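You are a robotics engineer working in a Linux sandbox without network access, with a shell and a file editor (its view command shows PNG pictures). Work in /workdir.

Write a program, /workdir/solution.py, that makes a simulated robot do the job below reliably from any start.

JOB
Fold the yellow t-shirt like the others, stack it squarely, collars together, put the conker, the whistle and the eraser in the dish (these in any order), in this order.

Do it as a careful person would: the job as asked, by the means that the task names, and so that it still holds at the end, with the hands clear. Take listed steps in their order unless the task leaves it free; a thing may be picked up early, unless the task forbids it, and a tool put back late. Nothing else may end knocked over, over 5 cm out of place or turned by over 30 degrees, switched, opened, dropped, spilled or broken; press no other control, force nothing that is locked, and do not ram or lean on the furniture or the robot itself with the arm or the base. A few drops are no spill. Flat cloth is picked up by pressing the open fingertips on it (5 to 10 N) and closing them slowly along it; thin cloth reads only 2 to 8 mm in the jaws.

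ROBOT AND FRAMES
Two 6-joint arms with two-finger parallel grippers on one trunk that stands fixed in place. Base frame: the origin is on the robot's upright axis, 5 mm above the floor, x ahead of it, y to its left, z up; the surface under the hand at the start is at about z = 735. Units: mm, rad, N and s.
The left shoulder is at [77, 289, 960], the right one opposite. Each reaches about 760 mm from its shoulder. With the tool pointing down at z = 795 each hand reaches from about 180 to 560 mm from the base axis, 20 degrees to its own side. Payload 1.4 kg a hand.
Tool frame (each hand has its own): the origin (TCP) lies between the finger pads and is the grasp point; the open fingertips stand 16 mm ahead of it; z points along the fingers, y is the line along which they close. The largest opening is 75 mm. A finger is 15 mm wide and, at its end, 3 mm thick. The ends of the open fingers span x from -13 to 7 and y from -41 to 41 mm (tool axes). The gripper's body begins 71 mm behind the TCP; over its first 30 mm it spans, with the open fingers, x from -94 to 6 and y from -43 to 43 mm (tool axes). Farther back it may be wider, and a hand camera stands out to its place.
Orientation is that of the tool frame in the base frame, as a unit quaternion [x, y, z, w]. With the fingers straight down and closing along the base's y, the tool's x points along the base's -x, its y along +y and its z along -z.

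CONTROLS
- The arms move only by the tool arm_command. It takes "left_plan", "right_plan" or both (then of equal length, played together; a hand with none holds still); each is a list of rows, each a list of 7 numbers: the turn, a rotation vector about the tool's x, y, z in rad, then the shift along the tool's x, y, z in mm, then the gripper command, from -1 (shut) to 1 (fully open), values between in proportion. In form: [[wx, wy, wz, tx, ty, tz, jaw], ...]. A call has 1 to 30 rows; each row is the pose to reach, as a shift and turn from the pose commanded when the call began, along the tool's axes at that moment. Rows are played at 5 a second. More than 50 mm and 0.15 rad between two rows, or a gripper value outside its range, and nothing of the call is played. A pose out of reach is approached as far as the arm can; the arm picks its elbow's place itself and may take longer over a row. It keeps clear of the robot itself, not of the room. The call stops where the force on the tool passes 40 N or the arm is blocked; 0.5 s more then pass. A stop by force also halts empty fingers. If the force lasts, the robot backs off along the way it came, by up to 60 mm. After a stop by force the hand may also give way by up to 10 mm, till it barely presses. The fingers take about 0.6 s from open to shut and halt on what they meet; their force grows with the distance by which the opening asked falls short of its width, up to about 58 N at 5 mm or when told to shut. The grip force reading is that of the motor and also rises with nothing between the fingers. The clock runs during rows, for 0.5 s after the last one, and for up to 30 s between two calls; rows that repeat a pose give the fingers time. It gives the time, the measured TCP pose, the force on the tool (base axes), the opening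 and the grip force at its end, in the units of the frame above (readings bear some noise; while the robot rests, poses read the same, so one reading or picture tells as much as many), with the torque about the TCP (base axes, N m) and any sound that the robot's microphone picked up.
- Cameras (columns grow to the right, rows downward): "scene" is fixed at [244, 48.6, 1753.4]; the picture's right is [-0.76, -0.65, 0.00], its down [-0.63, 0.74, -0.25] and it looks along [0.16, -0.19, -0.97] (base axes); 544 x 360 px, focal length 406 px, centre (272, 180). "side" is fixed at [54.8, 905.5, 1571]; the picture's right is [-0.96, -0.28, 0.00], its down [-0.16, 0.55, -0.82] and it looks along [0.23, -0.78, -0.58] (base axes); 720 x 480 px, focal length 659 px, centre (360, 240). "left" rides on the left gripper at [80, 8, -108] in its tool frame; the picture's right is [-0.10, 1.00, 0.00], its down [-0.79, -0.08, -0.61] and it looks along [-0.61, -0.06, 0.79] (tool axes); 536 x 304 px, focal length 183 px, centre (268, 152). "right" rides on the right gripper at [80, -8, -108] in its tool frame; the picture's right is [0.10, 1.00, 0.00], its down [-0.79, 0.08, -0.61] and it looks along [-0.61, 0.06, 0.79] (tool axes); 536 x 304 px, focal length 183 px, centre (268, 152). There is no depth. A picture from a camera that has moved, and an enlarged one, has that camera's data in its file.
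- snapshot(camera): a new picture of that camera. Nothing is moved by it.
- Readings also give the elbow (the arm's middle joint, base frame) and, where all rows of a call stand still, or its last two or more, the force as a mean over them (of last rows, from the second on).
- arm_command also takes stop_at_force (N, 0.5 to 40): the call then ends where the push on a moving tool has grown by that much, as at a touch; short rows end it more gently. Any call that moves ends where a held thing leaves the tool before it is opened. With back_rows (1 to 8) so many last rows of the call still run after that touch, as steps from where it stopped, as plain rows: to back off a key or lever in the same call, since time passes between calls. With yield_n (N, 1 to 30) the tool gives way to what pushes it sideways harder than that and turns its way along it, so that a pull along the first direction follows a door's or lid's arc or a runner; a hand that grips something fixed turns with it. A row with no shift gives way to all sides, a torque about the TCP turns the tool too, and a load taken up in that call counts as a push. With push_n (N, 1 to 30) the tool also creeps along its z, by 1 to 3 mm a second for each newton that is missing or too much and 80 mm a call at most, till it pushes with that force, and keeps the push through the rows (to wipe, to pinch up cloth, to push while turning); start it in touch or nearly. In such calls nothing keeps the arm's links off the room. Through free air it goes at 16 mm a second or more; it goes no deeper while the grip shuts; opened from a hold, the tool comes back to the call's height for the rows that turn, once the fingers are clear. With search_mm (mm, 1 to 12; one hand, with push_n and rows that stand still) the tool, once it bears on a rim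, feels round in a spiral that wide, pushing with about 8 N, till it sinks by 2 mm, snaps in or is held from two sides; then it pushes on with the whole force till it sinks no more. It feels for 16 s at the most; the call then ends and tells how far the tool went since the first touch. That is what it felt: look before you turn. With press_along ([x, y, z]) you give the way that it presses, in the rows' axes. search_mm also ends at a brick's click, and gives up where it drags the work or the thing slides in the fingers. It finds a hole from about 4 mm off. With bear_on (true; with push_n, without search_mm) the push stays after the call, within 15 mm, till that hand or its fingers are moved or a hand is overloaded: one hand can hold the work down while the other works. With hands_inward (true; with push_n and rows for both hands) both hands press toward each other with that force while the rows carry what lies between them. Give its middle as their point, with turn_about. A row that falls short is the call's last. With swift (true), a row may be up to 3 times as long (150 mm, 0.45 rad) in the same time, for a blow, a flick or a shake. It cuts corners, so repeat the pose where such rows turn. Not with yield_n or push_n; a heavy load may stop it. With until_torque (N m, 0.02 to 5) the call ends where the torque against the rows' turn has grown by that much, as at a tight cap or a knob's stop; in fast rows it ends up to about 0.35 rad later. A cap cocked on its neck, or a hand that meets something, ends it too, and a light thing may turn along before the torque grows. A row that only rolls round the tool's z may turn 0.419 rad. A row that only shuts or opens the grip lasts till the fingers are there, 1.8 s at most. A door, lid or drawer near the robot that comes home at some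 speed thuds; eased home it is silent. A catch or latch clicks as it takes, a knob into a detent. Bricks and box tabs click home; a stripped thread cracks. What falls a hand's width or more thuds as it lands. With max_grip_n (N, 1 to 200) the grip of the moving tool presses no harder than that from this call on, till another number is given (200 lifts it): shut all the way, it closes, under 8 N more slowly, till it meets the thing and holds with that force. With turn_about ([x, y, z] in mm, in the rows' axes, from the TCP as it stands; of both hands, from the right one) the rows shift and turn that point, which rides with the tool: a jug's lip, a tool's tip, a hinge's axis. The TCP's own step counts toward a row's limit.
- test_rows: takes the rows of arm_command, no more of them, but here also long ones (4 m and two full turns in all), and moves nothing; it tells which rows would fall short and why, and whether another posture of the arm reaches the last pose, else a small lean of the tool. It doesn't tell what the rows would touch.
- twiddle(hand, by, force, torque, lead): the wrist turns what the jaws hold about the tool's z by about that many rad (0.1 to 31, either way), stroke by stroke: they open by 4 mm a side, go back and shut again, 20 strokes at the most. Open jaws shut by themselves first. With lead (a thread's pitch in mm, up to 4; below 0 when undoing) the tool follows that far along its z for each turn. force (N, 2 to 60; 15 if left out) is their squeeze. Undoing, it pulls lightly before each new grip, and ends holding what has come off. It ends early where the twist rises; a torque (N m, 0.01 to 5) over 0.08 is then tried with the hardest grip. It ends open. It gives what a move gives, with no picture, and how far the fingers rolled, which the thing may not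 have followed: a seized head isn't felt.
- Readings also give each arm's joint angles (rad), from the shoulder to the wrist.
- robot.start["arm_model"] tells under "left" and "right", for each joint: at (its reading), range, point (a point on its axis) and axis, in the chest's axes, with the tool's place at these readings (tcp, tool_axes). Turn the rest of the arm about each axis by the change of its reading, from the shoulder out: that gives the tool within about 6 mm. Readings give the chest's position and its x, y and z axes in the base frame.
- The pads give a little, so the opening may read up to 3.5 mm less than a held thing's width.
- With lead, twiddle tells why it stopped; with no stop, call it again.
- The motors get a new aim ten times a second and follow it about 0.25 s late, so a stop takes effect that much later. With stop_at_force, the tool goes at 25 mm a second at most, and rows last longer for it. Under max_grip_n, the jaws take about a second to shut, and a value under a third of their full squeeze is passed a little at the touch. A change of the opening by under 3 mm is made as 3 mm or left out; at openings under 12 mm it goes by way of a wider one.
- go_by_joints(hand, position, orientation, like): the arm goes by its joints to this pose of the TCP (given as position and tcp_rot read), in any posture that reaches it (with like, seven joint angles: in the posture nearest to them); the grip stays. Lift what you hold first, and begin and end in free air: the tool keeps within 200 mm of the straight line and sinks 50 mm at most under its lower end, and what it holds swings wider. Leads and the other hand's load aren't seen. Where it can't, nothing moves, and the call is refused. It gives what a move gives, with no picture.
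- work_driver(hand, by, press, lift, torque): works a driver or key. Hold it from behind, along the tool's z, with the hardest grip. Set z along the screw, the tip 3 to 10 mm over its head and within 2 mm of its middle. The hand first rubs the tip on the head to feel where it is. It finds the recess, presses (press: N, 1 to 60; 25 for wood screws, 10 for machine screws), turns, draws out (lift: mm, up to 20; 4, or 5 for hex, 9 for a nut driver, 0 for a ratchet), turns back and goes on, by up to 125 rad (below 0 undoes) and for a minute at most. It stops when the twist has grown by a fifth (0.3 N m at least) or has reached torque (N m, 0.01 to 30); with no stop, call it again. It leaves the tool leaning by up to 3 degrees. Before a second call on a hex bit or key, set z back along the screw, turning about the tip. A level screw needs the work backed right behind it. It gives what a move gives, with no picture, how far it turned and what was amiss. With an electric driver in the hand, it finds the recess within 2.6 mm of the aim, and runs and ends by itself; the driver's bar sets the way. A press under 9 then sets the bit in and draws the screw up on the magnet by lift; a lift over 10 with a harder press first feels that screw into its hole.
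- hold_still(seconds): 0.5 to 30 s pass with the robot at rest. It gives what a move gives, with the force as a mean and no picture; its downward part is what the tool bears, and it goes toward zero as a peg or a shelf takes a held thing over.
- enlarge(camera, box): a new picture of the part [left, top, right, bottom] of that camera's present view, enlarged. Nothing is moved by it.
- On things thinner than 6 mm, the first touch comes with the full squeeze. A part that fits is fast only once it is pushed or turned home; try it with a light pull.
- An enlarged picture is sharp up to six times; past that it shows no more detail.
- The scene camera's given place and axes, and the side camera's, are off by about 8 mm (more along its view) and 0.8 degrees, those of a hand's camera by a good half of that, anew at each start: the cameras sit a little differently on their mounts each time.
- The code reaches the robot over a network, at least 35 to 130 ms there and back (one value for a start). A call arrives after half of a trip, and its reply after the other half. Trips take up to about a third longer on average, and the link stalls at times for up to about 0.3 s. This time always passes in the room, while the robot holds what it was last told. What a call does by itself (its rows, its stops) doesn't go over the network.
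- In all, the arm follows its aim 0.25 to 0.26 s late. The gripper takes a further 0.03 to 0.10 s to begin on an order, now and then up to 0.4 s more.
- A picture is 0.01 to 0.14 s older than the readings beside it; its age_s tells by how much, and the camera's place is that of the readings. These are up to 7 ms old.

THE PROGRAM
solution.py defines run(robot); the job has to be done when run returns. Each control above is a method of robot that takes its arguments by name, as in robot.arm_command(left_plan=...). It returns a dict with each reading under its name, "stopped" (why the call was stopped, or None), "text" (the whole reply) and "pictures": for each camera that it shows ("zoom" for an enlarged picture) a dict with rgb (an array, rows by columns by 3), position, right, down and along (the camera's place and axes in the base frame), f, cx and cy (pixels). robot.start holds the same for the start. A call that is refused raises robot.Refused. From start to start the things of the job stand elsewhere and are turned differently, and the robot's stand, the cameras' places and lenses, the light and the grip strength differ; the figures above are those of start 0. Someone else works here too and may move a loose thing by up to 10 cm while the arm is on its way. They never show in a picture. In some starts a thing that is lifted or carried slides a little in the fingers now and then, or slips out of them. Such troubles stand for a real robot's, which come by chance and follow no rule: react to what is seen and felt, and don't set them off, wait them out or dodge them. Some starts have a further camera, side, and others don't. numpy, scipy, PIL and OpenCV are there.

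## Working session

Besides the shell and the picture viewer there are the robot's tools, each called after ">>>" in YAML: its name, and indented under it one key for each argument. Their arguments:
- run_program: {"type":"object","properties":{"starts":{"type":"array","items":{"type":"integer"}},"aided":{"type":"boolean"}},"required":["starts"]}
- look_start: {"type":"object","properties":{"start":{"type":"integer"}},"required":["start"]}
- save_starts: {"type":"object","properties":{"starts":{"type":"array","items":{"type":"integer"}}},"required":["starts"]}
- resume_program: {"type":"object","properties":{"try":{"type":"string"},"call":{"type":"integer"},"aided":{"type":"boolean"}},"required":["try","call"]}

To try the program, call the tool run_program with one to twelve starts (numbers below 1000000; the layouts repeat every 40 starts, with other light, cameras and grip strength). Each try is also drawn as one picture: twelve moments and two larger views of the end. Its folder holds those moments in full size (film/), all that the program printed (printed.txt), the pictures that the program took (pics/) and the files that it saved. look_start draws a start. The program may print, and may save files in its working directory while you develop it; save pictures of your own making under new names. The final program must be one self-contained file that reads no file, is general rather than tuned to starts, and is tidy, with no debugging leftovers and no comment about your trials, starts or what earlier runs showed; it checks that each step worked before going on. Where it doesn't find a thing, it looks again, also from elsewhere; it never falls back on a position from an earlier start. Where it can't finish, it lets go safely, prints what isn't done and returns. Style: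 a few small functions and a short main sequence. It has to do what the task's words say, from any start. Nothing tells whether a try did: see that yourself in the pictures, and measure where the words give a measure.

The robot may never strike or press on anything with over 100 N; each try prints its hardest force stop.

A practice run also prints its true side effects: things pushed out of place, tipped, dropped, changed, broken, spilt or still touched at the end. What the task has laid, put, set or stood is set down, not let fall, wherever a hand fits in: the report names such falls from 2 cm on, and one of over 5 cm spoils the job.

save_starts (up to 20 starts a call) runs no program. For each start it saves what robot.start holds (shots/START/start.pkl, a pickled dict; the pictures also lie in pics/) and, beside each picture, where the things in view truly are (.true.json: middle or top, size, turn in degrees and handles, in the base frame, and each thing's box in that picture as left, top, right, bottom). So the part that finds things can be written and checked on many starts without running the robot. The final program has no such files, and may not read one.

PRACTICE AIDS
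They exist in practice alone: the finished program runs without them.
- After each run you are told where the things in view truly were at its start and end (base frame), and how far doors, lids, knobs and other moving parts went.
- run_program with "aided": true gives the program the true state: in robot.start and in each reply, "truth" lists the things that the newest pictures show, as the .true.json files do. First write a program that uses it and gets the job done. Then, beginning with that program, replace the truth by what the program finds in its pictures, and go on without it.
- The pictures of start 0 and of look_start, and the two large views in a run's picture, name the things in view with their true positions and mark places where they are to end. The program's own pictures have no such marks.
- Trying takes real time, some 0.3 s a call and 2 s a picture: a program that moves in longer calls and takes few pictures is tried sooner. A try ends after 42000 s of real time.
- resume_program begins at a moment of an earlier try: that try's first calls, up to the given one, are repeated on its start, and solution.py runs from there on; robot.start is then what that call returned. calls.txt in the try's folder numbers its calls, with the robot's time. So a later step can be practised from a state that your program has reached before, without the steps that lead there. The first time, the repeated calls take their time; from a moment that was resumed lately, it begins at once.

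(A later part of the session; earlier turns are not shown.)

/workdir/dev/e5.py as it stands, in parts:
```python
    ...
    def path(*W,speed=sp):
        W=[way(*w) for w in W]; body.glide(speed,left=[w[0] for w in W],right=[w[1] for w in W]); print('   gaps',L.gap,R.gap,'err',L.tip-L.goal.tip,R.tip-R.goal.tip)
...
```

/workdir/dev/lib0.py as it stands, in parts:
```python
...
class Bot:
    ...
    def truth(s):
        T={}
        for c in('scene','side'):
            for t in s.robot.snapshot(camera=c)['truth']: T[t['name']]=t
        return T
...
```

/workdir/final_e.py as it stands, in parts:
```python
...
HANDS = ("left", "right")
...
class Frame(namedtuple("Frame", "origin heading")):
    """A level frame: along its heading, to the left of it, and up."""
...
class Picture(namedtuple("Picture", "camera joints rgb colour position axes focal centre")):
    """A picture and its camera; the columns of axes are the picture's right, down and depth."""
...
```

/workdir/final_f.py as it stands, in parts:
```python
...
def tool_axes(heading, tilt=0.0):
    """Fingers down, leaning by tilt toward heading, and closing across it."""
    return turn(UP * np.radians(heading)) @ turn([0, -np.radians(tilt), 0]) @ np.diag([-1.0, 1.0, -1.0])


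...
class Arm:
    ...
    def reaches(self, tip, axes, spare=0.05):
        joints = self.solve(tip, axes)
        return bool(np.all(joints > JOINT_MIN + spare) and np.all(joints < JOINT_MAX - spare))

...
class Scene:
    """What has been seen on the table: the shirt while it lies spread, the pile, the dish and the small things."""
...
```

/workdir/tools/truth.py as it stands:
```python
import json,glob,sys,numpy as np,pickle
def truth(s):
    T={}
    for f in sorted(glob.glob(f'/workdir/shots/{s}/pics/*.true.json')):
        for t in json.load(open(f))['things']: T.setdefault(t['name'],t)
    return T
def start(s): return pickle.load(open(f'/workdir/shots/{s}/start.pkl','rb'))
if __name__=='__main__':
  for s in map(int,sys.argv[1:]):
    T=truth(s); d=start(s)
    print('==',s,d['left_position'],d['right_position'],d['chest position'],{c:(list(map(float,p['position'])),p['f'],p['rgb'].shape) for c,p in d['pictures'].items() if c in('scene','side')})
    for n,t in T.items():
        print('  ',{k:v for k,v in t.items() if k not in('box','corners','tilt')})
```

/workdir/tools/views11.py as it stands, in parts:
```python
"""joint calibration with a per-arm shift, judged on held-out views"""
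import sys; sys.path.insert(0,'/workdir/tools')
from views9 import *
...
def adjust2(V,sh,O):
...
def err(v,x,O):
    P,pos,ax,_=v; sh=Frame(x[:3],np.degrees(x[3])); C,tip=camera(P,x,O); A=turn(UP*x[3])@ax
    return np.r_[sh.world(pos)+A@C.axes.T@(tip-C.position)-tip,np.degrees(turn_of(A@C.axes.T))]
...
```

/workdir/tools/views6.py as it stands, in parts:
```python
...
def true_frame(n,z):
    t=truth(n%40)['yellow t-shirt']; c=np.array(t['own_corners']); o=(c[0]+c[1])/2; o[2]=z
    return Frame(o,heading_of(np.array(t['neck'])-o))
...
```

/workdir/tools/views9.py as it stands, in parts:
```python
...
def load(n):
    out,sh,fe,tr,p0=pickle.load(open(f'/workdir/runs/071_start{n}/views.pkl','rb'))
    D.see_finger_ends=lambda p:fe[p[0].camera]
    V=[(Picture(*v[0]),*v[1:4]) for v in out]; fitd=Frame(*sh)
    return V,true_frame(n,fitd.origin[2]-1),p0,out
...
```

>>> run_program:
  starts: [11,27,34,37,18,13,26,5]
  aided: true

```text
start 11: the program crashed; ended at 151 s after 101 calls; force stops 0; side effects: none; picture: runs/072_start11/film.png
truly, at the start (base frame, mm): yellow t-shirt middle [494.0, 306.0, 738.0], its own corners (two of the hem, then the upper outer ends) [[255.0, 461.0, 737.0], [271.0, 128.0, 738.0], [621.0, 59.0, 739.0], [597.0, 564.0, 739.0]], the middle of its top edge [697.0, 316.0, 737.0], 100% lying open; conker middle [271.0, -15.0, 748.0], turned 19.0 degrees; finds dish top [335.0, -154.0, 740.0], turned -178.0 degrees; whistle middle [467.0, 4.0, 745.0], turned -75.0 degrees; eraser middle [339.0, 48.0, 744.0], turned -11.0 degrees; dish middle [335.0, -154.0, 750.0], turned -178.0 degrees; folded green t-shirt middle [557.0, -155.0, 788.0], turned -82.0 degrees; folded white t-shirt middle [564.0, -159.0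, 766.0], turned -81.0 degrees; folded blue t-shirt middle [567.0, -154.0, 746.0], turned -83.0 degrees
truly, at the end (base frame, mm): yellow t-shirt middle [494.0, 306.0, 738.0], its own corners (two of the hem, then the upper outer ends) [[255.0, 461.0, 737.0], [271.0, 128.0, 738.0], [621.0, 59.0, 739.0], [597.0, 564.0, 739.0]], the middle of its top edge [697.0, 316.0, 737.0], 100% lying open; conker middle [271.0, -15.0, 748.0], turned 19.0 degrees; finds dish top [335.0, -154.0, 740.0], turned -178.0 degrees; whistle middle [467.0, 4.0, 745.0], turned -75.0 degrees; eraser middle [339.0, 48.0, 744.0], turned -11.0 degrees
left [ 0.1  0.   0.7  1.7  2.1 -1.3] [11.2 -5.1  1. ]
right [-0.   0.7  1.6  3.4  1.6 -0.6] [24.3  4.4  6.5]
Traceback (most recent call last):
  File "solution.py", line 1410, in run
    raise RuntimeError('experiment only')
RuntimeError: experiment only

start 27: the program crashed; ended at 147 s after 101 calls; force stops 0; side effects: none; picture: runs/072_start27/film.png
truly, at the start (base frame, mm): yellow t-shirt middle [547.0, 187.0, 733.0], its own corners (two of the hem, then the upper outer ends) [[343.0, 387.0, 732.0], [293.0, 57.0, 733.0], [623.0, -79.0, 733.0], [698.0, 420.0, 733.0]], the middle of its top edge [748.0, 157.0, 732.0], 100% lying open; conker middle [326.0, -188.0, 742.0], turned -96.0 degrees; finds dish top [306.0, -293.0, 734.0], turned -94.0 degrees; whistle middle [393.0, -11.0, 739.0], turned -30.0 degrees; eraser middle [320.0, -40.0, 738.0], turned -31.0 degrees; dish middle [306.0, -293.0, 744.0], turned -94.0 degrees; folded green t-shirt middle [537.0, -216.0, 782.0], turned -75.0 degrees; folded white t-shirt middle [543.0, -223.0, 761.0], turned -74.0 degrees; folded blue t-shirt middle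 [547.0, -214.0, 740.0], turned -77.0 degrees
truly, at the end (base frame, mm): yellow t-shirt middle [547.0, 187.0, 733.0], its own corners (two of the hem, then the upper outer ends) [[343.0, 387.0, 732.0], [293.0, 57.0, 733.0], [623.0, -79.0, 733.0], [698.0, 420.0, 733.0]], the middle of its top edge [748.0, 157.0, 732.0], 100% lying open; conker middle [326.0, -188.0, 742.0], turned -96.0 degrees; finds dish top [306.0, -293.0, 734.0], turned -94.0 degrees; whistle middle [393.0, -11.0, 739.0], turned -30.0 degrees; eraser middle [320.0, -40.0, 738.0], turned -31.0 degrees
left [-0.5  0.   0.   1.2 -0.9 -2. ] [ 5.4 -1.5 -0.7]
right [ 0.7  0.6  1.2  5.4  1.6 -1.9] [30.3  0.7  1.6]
Traceback (most recent call last):
  File "solution.py", line 1410, in run
    raise RuntimeError('experiment only')
RuntimeError: experiment only

start 34: the program crashed; ended at 155 s after 101 calls; force stops 0; side effects: none; picture: runs/072_start34/film.png
truly, at the start (base frame, mm): yellow t-shirt middle [442.0, 229.0, 735.0], its own corners (two of the hem, then the upper outer ends) [[213.0, 399.0, 735.0], [208.0, 66.0, 735.0], [553.0, -25.0, 736.0], [560.0, 480.0, 736.0]], the middle of its top edge [645.0, 226.0, 735.0], 100% lying open; conker middle [339.0, 4.0, 745.0], turned -143.0 degrees; finds dish top [290.0, -273.0, 737.0], turned -98.0 degrees; whistle middle [252.0, -143.0, 742.0], turned -37.0 degrees; eraser middle [251.0, 18.0, 741.0], turned -5.0 degrees; folded green t-shirt middle [503.0, -164.0, 785.0], turned -91.0 degrees; dish middle [290.0, -273.0, 747.0], turned -98.0 degrees; folded white t-shirt middle [507.0, -174.0, 764.0], turned -90.0 degrees; folded blue t-shirt middle [512.0, -170.0, 743.0], turned -92.0 degrees
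truly, at the end (base frame, mm): yellow t-shirt middle [442.0, 229.0, 735.0], its own corners (two of the hem, then the upper outer ends) [[213.0, 399.0, 735.0], [208.0, 66.0, 735.0], [553.0, -25.0, 736.0], [560.0, 480.0, 736.0]], the middle of its top edge [645.0, 226.0, 735.0], 100% lying open; conker middle [339.0, 4.0, 745.0], turned -143.0 degrees; finds dish top [290.0, -273.0, 737.0], turned -98.0 degrees; whistle middle [252.0, -143.0, 742.0], turned -37.0 degrees; eraser middle [251.0, 18.0, 741.0], turned -5.0 degrees
left [-0.8 -0.1  0.   0.7 -0.7 -1.8] [ 3.3 -3.6 -0.4]
right [ 0.1 -0.2  2.3  2.3  0.2 -1.7] [23.4  0.4  4.1]
Traceback (most recent call last):
  File "solution.py", line 1410, in run
    raise RuntimeError('experiment only')
RuntimeError: experiment only

start 37: the program crashed; ended at 154 s after 101 calls; force stops 0; side effects: none; picture: runs/072_start37/film.png
truly, at the start (base frame, mm): yellow t-shirt middle [556.0, 405.0, 747.0], its own corners (two of the hem, then the upper outer ends) [[328.0, 576.0, 746.0], [321.0, 243.0, 747.0], [665.0, 150.0, 747.0], [677.0, 654.0, 747.0]], the middle of its top edge [759.0, 400.0, 746.0], 100% lying open; conker middle [339.0, 84.0, 756.0], turned -7.0 degrees; finds dish top [391.0, -111.0, 748.0], turned -92.0 degrees; whistle middle [523.0, 143.0, 753.0], turned -180.0 degrees; eraser middle [416.0, 163.0, 752.0], turned 47.0 degrees; dish middle [391.0, -111.0, 758.0], turned -92.0 degrees; folded green t-shirt middle [593.0, -18.0, 796.0], turned -79.0 degrees; folded white t-shirt middle [600.0, -18.0, 775.0], turned -77.0 degrees; folded blue t-shirt middle [604.0, -11.0, 754.0], turned -80.0 degrees
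truly, at the end (base frame, mm): yellow t-shirt middle [556.0, 405.0, 747.0], its own corners (two of the hem, then the upper outer ends) [[328.0, 576.0, 746.0], [321.0, 243.0, 747.0], [665.0, 150.0, 747.0], [677.0, 654.0, 747.0]], the middle of its top edge [759.0, 400.0, 746.0], 100% lying open; conker middle [339.0, 84.0, 756.0], turned -7.0 degrees; finds dish top [391.0, -111.0, 748.0], turned -92.0 degrees; whistle middle [523.0, 143.0, 753.0], turned -180.0 degrees; eraser middle [416.0, 163.0, 752.0], turned 47.0 degrees
left [-0.3 -0.2  0.1  3.   2.  -0.9] [12.8 -6.2 -2.5]
right [-0.2  1.5  0.5  5.3  1.3 -2.4] [24.9  2.6  2.3]
Traceback (most recent call last):
  File "solution.py", line 1410, in run
    raise RuntimeError('experiment only')
RuntimeError: experiment only

start 18: the program crashed; ended at 145 s after 101 calls; force stops 0; side effects: none; picture: runs/072_start18/film.png
truly, at the start (base frame, mm): yellow t-shirt middle [524.0, 272.0, 739.0], its own corners (two of the hem, then the upper outer ends) [[286.0, 429.0, 738.0], [300.0, 96.0, 739.0], [650.0, 25.0, 739.0], [628.0, 530.0, 739.0]], the middle of its top edge [727.0, 281.0, 738.0], 100% lying open; conker middle [390.0, -120.0, 748.0], turned 136.0 degrees; finds dish top [383.0, -268.0, 740.0], turned -84.0 degrees; whistle middle [391.0, -43.0, 745.0], turned -149.0 degrees; eraser middle [310.0, -64.0, 744.0], turned -75.0 degrees; dish middle [383.0, -268.0, 750.0], turned -84.0 degrees; folded green t-shirt middle [578.0, -185.0, 788.0], turned -83.0 degrees; folded white t-shirt middle [585.0, -190.0, 767.0], turned -82.0 degrees; folded blue t-shirt middle [588.0, -186.0, 746.0], turned -85.0 degrees
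truly, at the end (base frame, mm): yellow t-shirt middle [524.0, 272.0, 739.0], its own corners (two of the hem, then the upper outer ends) [[286.0, 429.0, 738.0], [300.0, 96.0, 739.0], [650.0, 25.0, 739.0], [628.0, 530.0, 739.0]], the middle of its top edge [727.0, 281.0, 738.0], 100% lying open; conker middle [390.0, -120.0, 748.0], turned 136.0 degrees; finds dish top [383.0, -268.0, 740.0], turned -84.0 degrees; whistle middle [391.0, -43.0, 745.0], turned -149.0 degrees; eraser middle [310.0, -64.0, 744.0], turned -75.0 degrees
left [-0.2  0.1  0.4 -1.   1.1 -1.9] [-1.6 -5.1  3.3]
right [ 0.3  0.3  1.1  3.7  0.  -3.2] [21.8 -1.1  1. ]
Traceback (most recent call last):
  File "solution.py", line 1410, in run
    raise RuntimeError('experiment only')
RuntimeError: experiment only

start 13: the program crashed; ended at 148 s after 101 calls; force stops 0; side effects: none; picture: runs/072_start13/film.png
truly, at the start (base frame, mm): yellow t-shirt middle [549.0, 273.0, 738.0], its own corners (two of the hem, then the upper outer ends) [[334.0, 461.0, 738.0], [303.0, 130.0, 738.0], [639.0, 11.0, 738.0], [687.0, 513.0, 739.0]], the middle of its top edge [751.0, 254.0, 737.0], 100% lying open; conker middle [364.0, -81.0, 748.0], turned -176.0 degrees; finds dish top [359.0, -269.0, 740.0], turned -95.0 degrees; whistle middle [432.0, -43.0, 745.0], turned 1.0 degrees; eraser middle [344.0, -14.0, 744.0], turned -15.0 degrees; dish middle [359.0, -269.0, 750.0], turned -95.0 degrees; folded green t-shirt middle [567.0, -204.0, 788.0], turned -92.0 degrees; folded white t-shirt middle [573.0, -211.0, 767.0], turned -91.0 degrees; folded blue t-shirt middle [576.0, -207.0, 746.0], turned -94.0 degrees
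truly, at the end (base frame, mm): yellow t-shirt middle [549.0, 273.0, 738.0], its own corners (two of the hem, then the upper outer ends) [[334.0, 461.0, 738.0], [303.0, 130.0, 738.0], [639.0, 11.0, 738.0], [687.0, 513.0, 739.0]], the middle of its top edge [751.0, 254.0, 737.0], 100% lying open; conker middle [364.0, -81.0, 748.0], turned -176.0 degrees; finds dish top [359.0, -269.0, 740.0], turned -95.0 degrees; whistle middle [432.0, -43.0, 745.0], turned 1.0 degrees; eraser middle [344.0, -14.0, 744.0], turned -15.0 degrees
left [-0.2 -0.1  0.2 -1.6  1.4  0.9] [-5.4 -2.9  1.4]
right [ 0.1  0.1  0.4  3.8  1.9 -3.2] [17.9  4.9 -2.3]
Traceback (most recent call last):
  File "solution.py", line 1410, in run
    raise RuntimeError('experiment only')
RuntimeError: experiment only

start 26: the program crashed; ended at 147 s after 101 calls; force stops 0; side effects: none; picture: runs/072_start26/film.png
truly, at the start (base frame, mm): yellow t-shirt middle [608.0, 279.0, 747.0], its own corners (two of the hem, then the upper outer ends) [[411.0, 485.0, 746.0], [350.0, 158.0, 747.0], [674.0, 10.0, 747.0], [767.0, 506.0, 747.0]], the middle of its top edge [807.0, 242.0, 746.0], 100% lying open; conker middle [304.0, -87.0, 756.0], turned 29.0 degrees; finds dish top [372.0, -205.0, 748.0], turned -96.0 degrees; whistle middle [383.0, -88.0, 753.0], turned 39.0 degrees; eraser middle [414.0, -1.0, 752.0], turned -132.0 degrees; dish middle [372.0, -205.0, 758.0], turned -96.0 degrees; folded green t-shirt middle [598.0, -102.0, 796.0], turned -104.0 degrees; folded white t-shirt middle [599.0, -114.0, 775.0], turned -102.0 degrees; folded blue t-shirt middle [605.0, -111.0, 754.0], turned -105.0 degrees
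truly, at the end (base frame, mm): yellow t-shirt middle [608.0, 279.0, 747.0], its own corners (two of the hem, then the upper outer ends) [[411.0, 485.0, 746.0], [350.0, 158.0, 747.0], [674.0, 10.0, 747.0], [767.0, 506.0, 747.0]], the middle of its top edge [807.0, 242.0, 746.0], 100% lying open; conker middle [304.0, -87.0, 756.0], turned 29.0 degrees; finds dish top [372.0, -205.0, 748.0], turned -96.0 degrees; whistle middle [383.0, -88.0, 753.0], turned 39.0 degrees; eraser middle [414.0, -1.0, 752.0], turned -132.0 degrees
left [-0.5 -0.2  0.4  1.4 -0.1 -0.4] [ 8.6 -2.9 -1. ]
right [-0.8 -0.4  0.5  2.8 -2.8 -1.2] [13.  -3.  -4.3]
Traceback (most recent call last):
  File "solution.py", line 1410, in run
    raise RuntimeError('experiment only')
RuntimeError: experiment only

start 5: the program crashed; ended at 152 s after 101 calls; force stops 0; side effects: none; picture: runs/072_start5/film.png
truly, at the start (base frame, mm): yellow t-shirt middle [576.0, 228.0, 745.0], its own corners (two of the hem, then the upper outer ends) [[353.0, 407.0, 744.0], [336.0, 74.0, 745.0], [677.0, -30.0, 746.0], [703.0, 474.0, 746.0]], the middle of its top edge [778.0, 218.0, 744.0], 100% lying open; conker middle [433.0, -119.0, 755.0], turned -101.0 degrees; finds dish top [390.0, -280.0, 747.0], turned -103.0 degrees; whistle middle [353.0, -150.0, 752.0], turned 149.0 degrees; eraser middle [390.0, -10.0, 751.0], turned 122.0 degrees; dish middle [390.0, -280.0, 757.0], turned -103.0 degrees
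truly, at the end (base frame, mm): yellow t-shirt middle [576.0, 228.0, 745.0], its own corners (two of the hem, then the upper outer ends) [[353.0, 407.0, 744.0], [336.0, 74.0, 745.0], [677.0, -30.0, 746.0], [703.0, 474.0, 746.0]], the middle of its top edge [778.0, 218.0, 744.0], 100% lying open; conker middle [433.0, -119.0, 755.0], turned -101.0 degrees; finds dish top [390.0, -280.0, 747.0], turned -103.0 degrees; whistle middle [353.0, -150.0, 752.0], turned 149.0 degrees; eraser middle [390.0, -10.0, 751.0], turned 122.0 degrees
left [-0.6  0.5  0.2 -3.1  0.3 -0.5] [-11.   -3.5   7.2]
right [-0.1 -0.4  0.9 -1.3  0.3 -2.6] [-1.7  3.  -0.1]
Traceback (most recent call last):
  File "solution.py", line 1410, in run
    raise RuntimeError('experiment only')
RuntimeError: experiment only
```

```bash
cd /workdir && cp final_e.py solution.py && cat > tools/views16.py <<'E'
import sys; sys.path.insert(0,'/workdir/tools')
from views11 import *
OPT=dict(now=dict(tie=0,shift=.01,n=13),now16=dict(tie=0,shift=.01,n=16),
  new=dict(tie=1,shift=2,off=[1,1,1,3.5,3.5,3.5],fade=.17,n=16),
  tight=dict(tie=1,shift=2,off=[.6,.6,.6,3.5,3.5,3.5],fade=.16,n=16),
  new13=dict(tie=1,shift=2,off=[1,1,1,3.5,3.5,3.5],fade=.17,n=13))
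for n in map(int,sys.argv[1:]):
    g,out,sh,fe=pickle.load(open(f'runs/072_start{n}/views.pkl','rb')); D.see_finger_ends=lambda p:fe[p[0].camera]
    V=[(Picture(*v[0]),*v[1:]) for v in g]; U=[(Picture(*v[0]),*v[1:]) for v in out]; tr=true_frame(n,truth(n)['yellow t-shirt']['middle'][2])
    for m,O in OPT.items():
        x,c=adjust2(V[:O['n']],Frame(*sh),O); line=f'{n} {m:6s} {c:4.0f} shirt {(x[:3]-tr.origin)} {np.degrees(x[3])-tr.heading:.1f}'
        for h in HANDS:
            r=np.array([err(v,x,O) for v in U if v[0].camera==h and np.sqrt(np.diag(v[3]))[:3].max()<6]); line+=f' {h} {len(r)} |xy| {np.percentile(np.hypot(r[:,0],r[:,1]),[50,90])} z {np.percentile(r[:,2],[10,50,90])}'
        print(re.sub(' +',' ',line),flush=True)
E
export OMP_NUM_THREADS=1 OPENBLAS_NUM_THREADS=1; timeout 560 python3 tools/views16.py 11 27 34 37 > /tmp/a.txt 2>&1 & timeout 560 python3 tools/views16.py 18 13 26 5 > /tmp/b.txt 2>&1; wait; cat /tmp/a.txt /tmp/b.txt
```

```text
Traceback (most recent call last):
  File "/workdir/tools/views16.py", line 9, in <module>
    V=[(Picture(*v[0]),*v[1:]) for v in g]; U=[(Picture(*v[0]),*v[1:]) for v in out]; tr=true_frame(n,truth(n)['yellow t-shirt']['middle'][2])
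                                                                                                      ~~~~~~~~~~~~~~~~~~~~~~~~~~^^^^^^^^^^
KeyError: 'middle'
Traceback (most recent call last):
  File "/workdir/tools/views16.py", line 9, in <module>
    V=[(Picture(*v[0]),*v[1:]) for v in g]; U=[(Picture(*v[0]),*v[1:]) for v in out]; tr=true_frame(n,truth(n)['yellow t-shirt']['middle'][2])
                                                                                                      ~~~~~~~~~~~~~~~~~~~~~~~~~~^^^^^^^^^^
KeyError: 'middle'
```

```bash
cd /workdir && sed -i "s/\['middle'\]\[2\]/['neck'][2]/" tools/views16.py; export OMP_NUM_THREADS=1 OPENBLAS_NUM_THREADS=1; timeout 560 python3 tools/views16.py 11 27 34 37 > /tmp/a.txt 2>&1 & timeout 560 python3 tools/views16.py 18 13 26 5 > /tmp/b.txt 2>&1; wait; cat /tmp/a.txt /tmp/b.txt
```

```text
11 now 98 shirt [-12.3 3.5 -3.2] 0.0 left 10 |xy| [2.1 4.2] z [-3.9 -0.4 1.3] right 18 |xy| [4.9 7.5] z [-4.4 -2.3 0.2]
11 now16 157 shirt [-12.8 3.6 -2.7] -0.1 left 10 |xy| [2.1 3.9] z [-3.7 -0.4 1.7] right 18 |xy| [3.9 5.4] z [-1.7 -0.1 2.3]
11 new 102 shirt [-1.2 1.6 -2.3] 0.3 left 10 |xy| [2.3 3.8] z [-3.7 -0.3 1.4] right 18 |xy| [2.9 4. ] z [-0.6 0.3 2.3]
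11 tight 105 shirt [-1.4 1.7 -2. ] 0.3 left 10 |xy| [2.4 4. ] z [-3.8 -0.3 1.4] right 18 |xy| [2.9 4.1] z [-0.5 0.3 2.3]
11 new13 71 shirt [-1.5 1.3 -2.4] 0.4 left 10 |xy| [2.3 3.9] z [-3.7 -0.3 1.4] right 18 |xy| [2.3 3.6] z [-3.3 0.3 1.9]
27 now 107 shirt [-6.3 -3.4 -0.3] -1.3 left 7 |xy| [2.4 3.7] z [-1.8 -0.3 1.3] right 18 |xy| [4. 9.9] z [-3.1 -0.9 0.7]
27 now16 176 shirt [-6.5 -1.5 0.7] -1.5 left 7 |xy| [3.3 3.8] z [-1.2 -0.2 1.9] right 18 |xy| [3.8 6.8] z [-2.3 -0.4 1.2]
27 new 98 shirt [ 0.6 -0.2 -1.3] 0.1 left 7 |xy| [2.1 3.3] z [-1.8 -0.3 1.5] right 18 |xy| [1.5 2.4] z [-1.8 -0.4 1.4]
27 tight 102 shirt [ 0.8 -0.2 -1. ] -0.0 left 7 |xy| [2. 3.2] z [-1.7 -0.3 1.6] right 18 |xy| [1.5 2.2] z [-1.8 -0.4 1.4]
27 new13 78 shirt [ 1.3 0.4 -1.5] 0.1 left 7 |xy| [2.1 3.2] z [-1.7 -0.3 1.6] right 18 |xy| [2.3 3.2] z [-5.1 -2.4 0.9]
34 now 89 shirt [-5.5 0.1 -1.4] -0.9 left 5 |xy| [2.5 7.4] z [-1.3 -0.1 1.1] right 18 |xy| [3.6 6.2] z [-2.4 -0.6 1.7]
34 now16 135 shirt [-6.2 0.4 -1.5] -1.2 left 5 |xy| [2.8 7.3] z [-1.2 -0.1 1.1] right 18 |xy| [2.6 4.1] z [-1.8 0.5 2.4]
34 new 95 shirt [-0.4 -1.1 -1.6] 0.3 left 5 |xy| [2.2 7.3] z [-1.3 -0. 1.1] right 18 |xy| [2.1 4.8] z [-1.8 0.5 2.1]
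34 tight 99 shirt [-0.3 -0.4 -1.4] 0.2 left 5 |xy| [2.2 7.3] z [-1.3 0. 1.1] right 18 |xy| [2. 4.4] z [-1.9 0.5 2.2]
34 new13 78 shirt [-0.4 0.8 -1.8] 0.1 left 5 |xy| [2.3 7.2] z [-1.2 -0. 1.1] right 18 |xy| [1.3 3.8] z [-4. -1.5 1.1]
37 now 95 shirt [-9.9 7.3 -2.4] 0.5 left 10 |xy| [3.1 6.1] z [-4.6 -2. -0.3] right 15 |xy| [ 7.1 11. ] z [-8.1 -3.2 0.1]
37 now16 124 shirt [-10.2 3.3 -0. ] 0.2 left 10 |xy| [2.9 4.6] z [-3.2 -0.8 -0.2] right 15 |xy| [5.8 7.2] z [-1.2 0.8 4. ]
37 new 100 shirt [-1.6 3.2 -0.2] 0.6 left 10 |xy| [2.2 3.6] z [-1. 0.5 2.2] right 15 |xy| [1.7 6.2] z [-0.1 1.2 4.6]
37 tight 103 shirt [-1.7 2.9 0. ] 0.5 left 10 |xy| [2.1 3.7] z [-1.1 0.5 1.9] right 15 |xy| [2.1 6.2] z [0. 1.5 4.8]
37 new13 83 shirt [-0.5 2.4 0.5] 0.2 left 10 |xy| [2.2 3.2] z [-0.5 0.7 3.1] right 15 |xy| [6.4 7.4] z [0.3 2.1 5. ]
18 now 90 shirt [-4. -0.6 -2.1] -0.9 left 9 |xy| [2.3 3.1] z [-0.2 0.8 5.2] right 18 |xy| [3.4 4.6] z [-2.3 -0.7 0.7]
18 now16 121 shirt [-4.7 -0.3 -1.2] -1.1 left 9 |xy| [2.4 2.9] z [-0.1 0.9 5.9] right 18 |xy| [2.3 3.9] z [-0.9 -0. 1.4]
18 new 80 shirt [-0.4 -0.4 -2.1] 0.2 left 9 |xy| [2.7 3.9] z [-2.2 0.7 0.9] right 18 |xy| [1.7 2.5] z [-0.6 0.5 1.7]
18 tight 81 shirt [-0.4 -0.4 -1.9] 0.2 left 9 |xy| [2.6 4. ] z [-2.2 0.5 0.9] right 18 |xy| [1.8 2.5] z [-0.6 0.5 1.8]
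18 new13 67 shirt [ 0.1 -0.2 -1.8] 0.2 left 9 |xy| [2.7 3.9] z [-2. 0.8 1.1] right 18 |xy| [1.7 2.2] z [-1.3 0.6 2.4]
13 now 78 shirt [ 1.9 -3.5 -2.1] -1.0 left 10 |xy| [1.6 2.6] z [-2.2 -0.1 1.9] right 18 |xy| [3.6 5.5] z [-3.4 -1.5 0.4]
13 now16 99 shirt [ 1.1 -4.5 -0.4] -1.1 left 10 |xy| [1.5 2.5] z [-1.6 0.3 2.9] right 18 |xy| [2.6 3.6] z [-1.8 -0.4 0.8]
13 new 74 shirt [-0.6 1.1 -1.4] 0.4 left 10 |xy| [2. 3.4] z [-3.2 -0.5 0.2] right 18 |xy| [1.6 2.3] z [-0.8 0.9 2. ]
13 tight 75 shirt [-0.7 1.1 -1.4] 0.3 left 10 |xy| [2. 3.4] z [-3.3 -0.6 -0. ] right 18 |xy| [1.7 2.4] z [-0.7 0.9 2. ]
13 new13 64 shirt [-0.6 1.1 -1.4] 0.3 left 10 |xy| [2. 3.4] z [-3.2 -0.5 0.2] right 18 |xy| [1.8 2.3] z [-0.7 1. 1.9]
26 now 80 shirt [-3.7 3.4 -3.8] -0.0 left 10 |xy| [4.1 6.5] z [-4.5 -2.8 0.4] right 18 |xy| [4.9 7.5] z [-3.3 -1.9 -0.3]
26 now16 91 shirt [-4.2 1.1 -3.1] -0.3 left 10 |xy| [3.9 5.8] z [-3.7 -2.3 0.5] right 18 |xy| [2.5 4.3] z [-0.5 0.6 1.9]
26 new 85 shirt [ 1.1 1.1 -2. ] 0.3 left 10 |xy| [1.6 2.9] z [-0.7 1.1 1.6] right 18 |xy| [2.3 4.1] z [-0.1 1. 2.4]
26 tight 87 shirt [ 0.5 1.1 -2.2] 0.2 left 10 |xy| [1.6 3.1] z [-0.9 0.8 1.4] right 18 |xy| [2.3 4.1] z [-0.3 0.9 2.2]
26 new13 76 shirt [ 0.9 1. -1.9] 0.2 left 10 |xy| [1.6 2.9] z [-0.7 1.1 1.6] right 18 |xy| [2.6 4.3] z [-0.2 1. 2.3]
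5 now 75 shirt [ 5.6 -2.4 -1.5] -0.3 left 8 |xy| [2.5 4.4] z [1.4 2. 5.9] right 18 |xy| [1.4 3.5] z [-1.1 -0.5 1.4]
5 now16 86 shirt [ 5.7 -3.2 -2.3] -0.3 left 8 |xy| [2.6 4.5] z [1.2 1.8 5.6] right 18 |xy| [1.3 3.3] z [-0.6 -0. 1.8]
5 new 77 shirt [ 0.2 0.5 -1.1] 0.2 left 8 |xy| [2.9 3.9] z [-2.1 -0.2 0.9] right 18 |xy| [1.2 3.2] z [-0.7 0.1 1.7]
5 tight 79 shirt [ 0.3 0.7 -0.9] 0.0 left 8 |xy| [2.7 3.8] z [-1.7 0.3 1.1] right 18 |xy| [1.5 3.2] z [-0.7 0.1 1.6]
5 new13 66 shirt [ 0.1 0.7 -1.2] 0.1 left 8 |xy| [2.9 3.9] z [-2.2 -0.2 0.9] right 18 |xy| [1.6 3.2] z [-1.2 -0.3 1.4]
```

```bash
cd /workdir && cat dev/p[1-6].py > final_f.py && diff final_e.py final_f.py; awk 'length>120' final_f.py; python3 -m pyflakes final_f.py 2>&1 | head; cp final_f.py solution.py; python3 -c "
import solution as S, numpy as np, time,sys
sys.path.insert(0,'tools')
from truth import start
class R: start=start(0)
a=S.Scene(R).body.right; a.shift=np.array([29.,0,-3]); a.offsets=np.radians([1,.7,0,7,1.5,-3])
for t in ([400,0,850],[600,-40,870],[900,0,800]):
    t0=time.process_time()
    for k in range(200): a.reaches(np.array(t,float),S.tool_axes(80,30))
    print((time.process_time()-t0)/200)
"
```

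```text
33a34
> JOINT_SPREAD = np.radians([1.0, 1.0, 1.0, 3.5, 3.5, 3.5])  # how far a joint may be off its reading
103c104
<     """One arm: where it is sent, and how far its joints and its camera are off their readings."""
---
>     """One arm: where it is sent, and how far its joints and the arm as a whole are off their readings."""
107c108
<         self.offsets = np.zeros(6)
---
>         self.offsets, self.shift = np.zeros(6), np.zeros(3)
121a123,132
>     def shift_at(self, joints):
>         """The arm's shift, which fades as the arm stretches: it never amounts to over 0.17 rad in a joint."""
>         jacobian = forward(self.hand, np.clip(joints, JOINT_MIN, JOINT_MAX))[2]
>         return self.shift / max(np.abs(np.linalg.solve(jacobian, np.r_[self.shift, 0, 0, 0])).max() / 0.17, 1)
> 
>     def placed(self, joints):
>         """Where the fingertips and the tool's axes truly are at these readings."""
>         tip, axes, _ = forward(self.hand, joints + self.offsets)
>         return tip + self.shift_at(joints), axes
> 
124c135
<         return Pose(*forward(self.hand, self.joints + self.offsets)[:2], self.jaw, self.press)
---
>         return Pose(*self.placed(self.joints), self.jaw, self.press)
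128c139
<         return forward(self.hand, self.measured + self.offsets)[0]
---
>         return self.placed(self.measured)[0]
137c148,154
<         return inverse(self.hand, tip, axes) - self.offsets
---
>         shift = self.shift
>         for _ in range(8):
>             joints = inverse(self.hand, tip - shift, axes) - self.offsets
>             was, shift = shift, self.shift_at(joints)
>             if distance(was, shift) < 0.2:
>                 break
>         return joints
423c440
<             tip, axes, _ = forward(picture.camera, picture.joints + self.body.arms[picture.camera].offsets)
---
>             tip, axes = self.body.arms[picture.camera].placed(picture.joints)
538a556,562
> def error_ahead(arm):
>     """How far the TCP is off its reading straight ahead of the mount, where the readings are at their best."""
>     read_tip, read_axes = MOUNT[arm.hand] + [320, 0, -100], tool_axes(0)
>     tip, axes = arm.placed(inverse(arm.hand, read_tip, read_axes))
>     return tip - read_tip - (axes - read_axes) @ TIP
> 
> 
540c564
<     """Fit the shirt's place, the joints' offsets and the cameras' errors to the registered views."""
---
>     """Fit the shirt's place and the arms' and cameras' errors to the registered views."""
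546d569
<     usual = {hand: forward(hand, inverse(hand, MOUNT[hand] + [320, 0, -100], tool_axes(0)))[2] for hand in HANDS}
550c573,574
<         arms["left"].offsets, arms["right"].offsets = values[22:].reshape(2, 6)
---
>         for arm, own in zip(arms.values(), values[22:].reshape(2, 9)):
>             arm.offsets, arm.shift = own[:6], own[6:]
557c581
<         parts += [usual[hand] @ arm.offsets / np.repeat([5, 0.05], 3) for hand, arm in arms.items()]
---
>         parts += [np.r_[arm.offsets / JOINT_SPREAD, error_ahead(arm) / 2] for arm in arms.values()]
566c590
<                             *(arm.offsets for arm in arms.values())])
---
>                             *(np.r_[arm.offsets, arm.shift] for arm in arms.values())])
640a665,666
> # More of them, from near and far: the fingertips in the base frame, and above the table.
> REACH_VIEWS = {"left": [], "right": [(380, 60, 130, 65, 40), (530, 100, 120, 75, 35), (580, 10, 130, 80, 45)]}
653,654c679,681
<         for count, (*place, heading, tilt) in enumerate(GAUGE_VIEWS[hand]):
<             body.glide(240, **{hand: arm.leaned(shirt.at(*place), tool_axes(heading, tilt), OPEN)})
---
>         for count, (*place, heading, tilt) in enumerate(GAUGE_VIEWS[hand] + REACH_VIEWS[hand]):
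>             frame = shirt if count < len(GAUGE_VIEWS[hand]) else Frame(shirt.origin * UP, 0)
>             body.glide(240, **{hand: arm.leaned(frame.at(*place), tool_axes(heading, tilt), OPEN)})
656c683
<             views.append((picture, *register(picture, shirt)))
---
>             views.append((picture, *register(eyes.corrected(picture), shirt)))
681c708
<     """What has been seen on the table: the pile, the dish and the small things."""
---
>     """What has been seen on the table: the shirt while it lies spread, the pile, the dish and the small things."""
687c714
<         self.pile = self.dish = None
---
>         self.shirt = self.pile = self.dish = None
714a742,748
>     def off_shirt(self, pose):
>         """How far the fingers' ends keep from the spread shirt as they close."""
>         if not self.shirt:
>             return np.inf
>         swept = self.shirt.local(pose.tip + dotted(rectangle(14, pose.jaw), 0)[::7] @ pose.axes.T)
>         return -max(cv2.pointPolygonTest(np.float32(SHIRT), point, True) for point in swept[:, :2].tolist())
> 
747c781
<     def __init__(self, scene, shirt):
---
>     def __init__(self, scene):
750c784
<         cv2.fillPoly(free, [self.cells(shirt.world(dotted(SHIRT, 0)))], 1)
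---
>         cv2.fillPoly(free, [self.cells(scene.shirt.world(dotted(SHIRT, 0)))], 1)
803a838,840
> GRASP_TURNS = np.array([angle for angle in range(0, 360, 15) if angle % 180 not in (60, 120)])  # not corner to corner
> 
> 
808c845
<     for hand, heading in product(handicaps, thing.frame.heading + np.arange(0, 360, 15)):
---
>     for hand, heading in product(handicaps, thing.frame.heading + GRASP_TURNS):
820a858
>                 awkward += np.interp(scene.off_shirt(pose), (-4, 6), (30, 0))
864a903,904
>     if distance(arm.tip, pose.tip) > 25:
>         raise Trouble("the hand was pushed aside in taking a small thing")
1093c1133
< def make_room(scene, shirt):
---
> def make_room(scene):
1095c1135
<     floor = Floor(scene, shirt)
---
>     floor, shirt = Floor(scene), scene.shirt
1113c1153
< def bring_near(scene, shirt):
---
> def bring_near(scene):
1115c1155
<     body, left = scene.body, scene.body.left
---
>     body, left, shirt = scene.body, scene.body.left, scene.shirt
1129c1169
<     return shirt
---
>     scene.shirt = shirt
1132c1172
< def fold_across(scene, shirt, doubled):
---
> def fold_across(scene, doubled):
1135c1175
<     shirt = pinch(scene, shirt, SHIRT_LINES, SIDE_GRIPS)
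---
>     shirt, scene.shirt = pinch(scene, scene.shirt, SHIRT_LINES, SIDE_GRIPS), None
1161a1202
> SHOULDER_IN = 23  # the right hand's way lies this much to the right of it
1172c1213
<     shoulder = frame.at(span, -23, height - 10 * aloft)
---
>     shoulder = frame.at(span, -SHOULDER_IN, height - 10 * aloft)
1235,1236c1276,1277
<         shirt = calibrate(scene.body, scene.eyes)
<         scene.height = shirt.origin[2]
---
>         scene.shirt = calibrate(scene.body, scene.eyes)
>         scene.height = scene.shirt.origin[2]
1238,1239c1279,1281
<         place = make_room(scene, shirt)
<         doubled = fold_across(scene, bring_near(scene, shirt), place)
---
>         place = make_room(scene)
>         bring_near(scene)
>         doubled = fold_across(scene, place)
python3.13: No module named pyflakes
0.00021466085000000024
0.0003859065500000003
0.0003955307999999996
```

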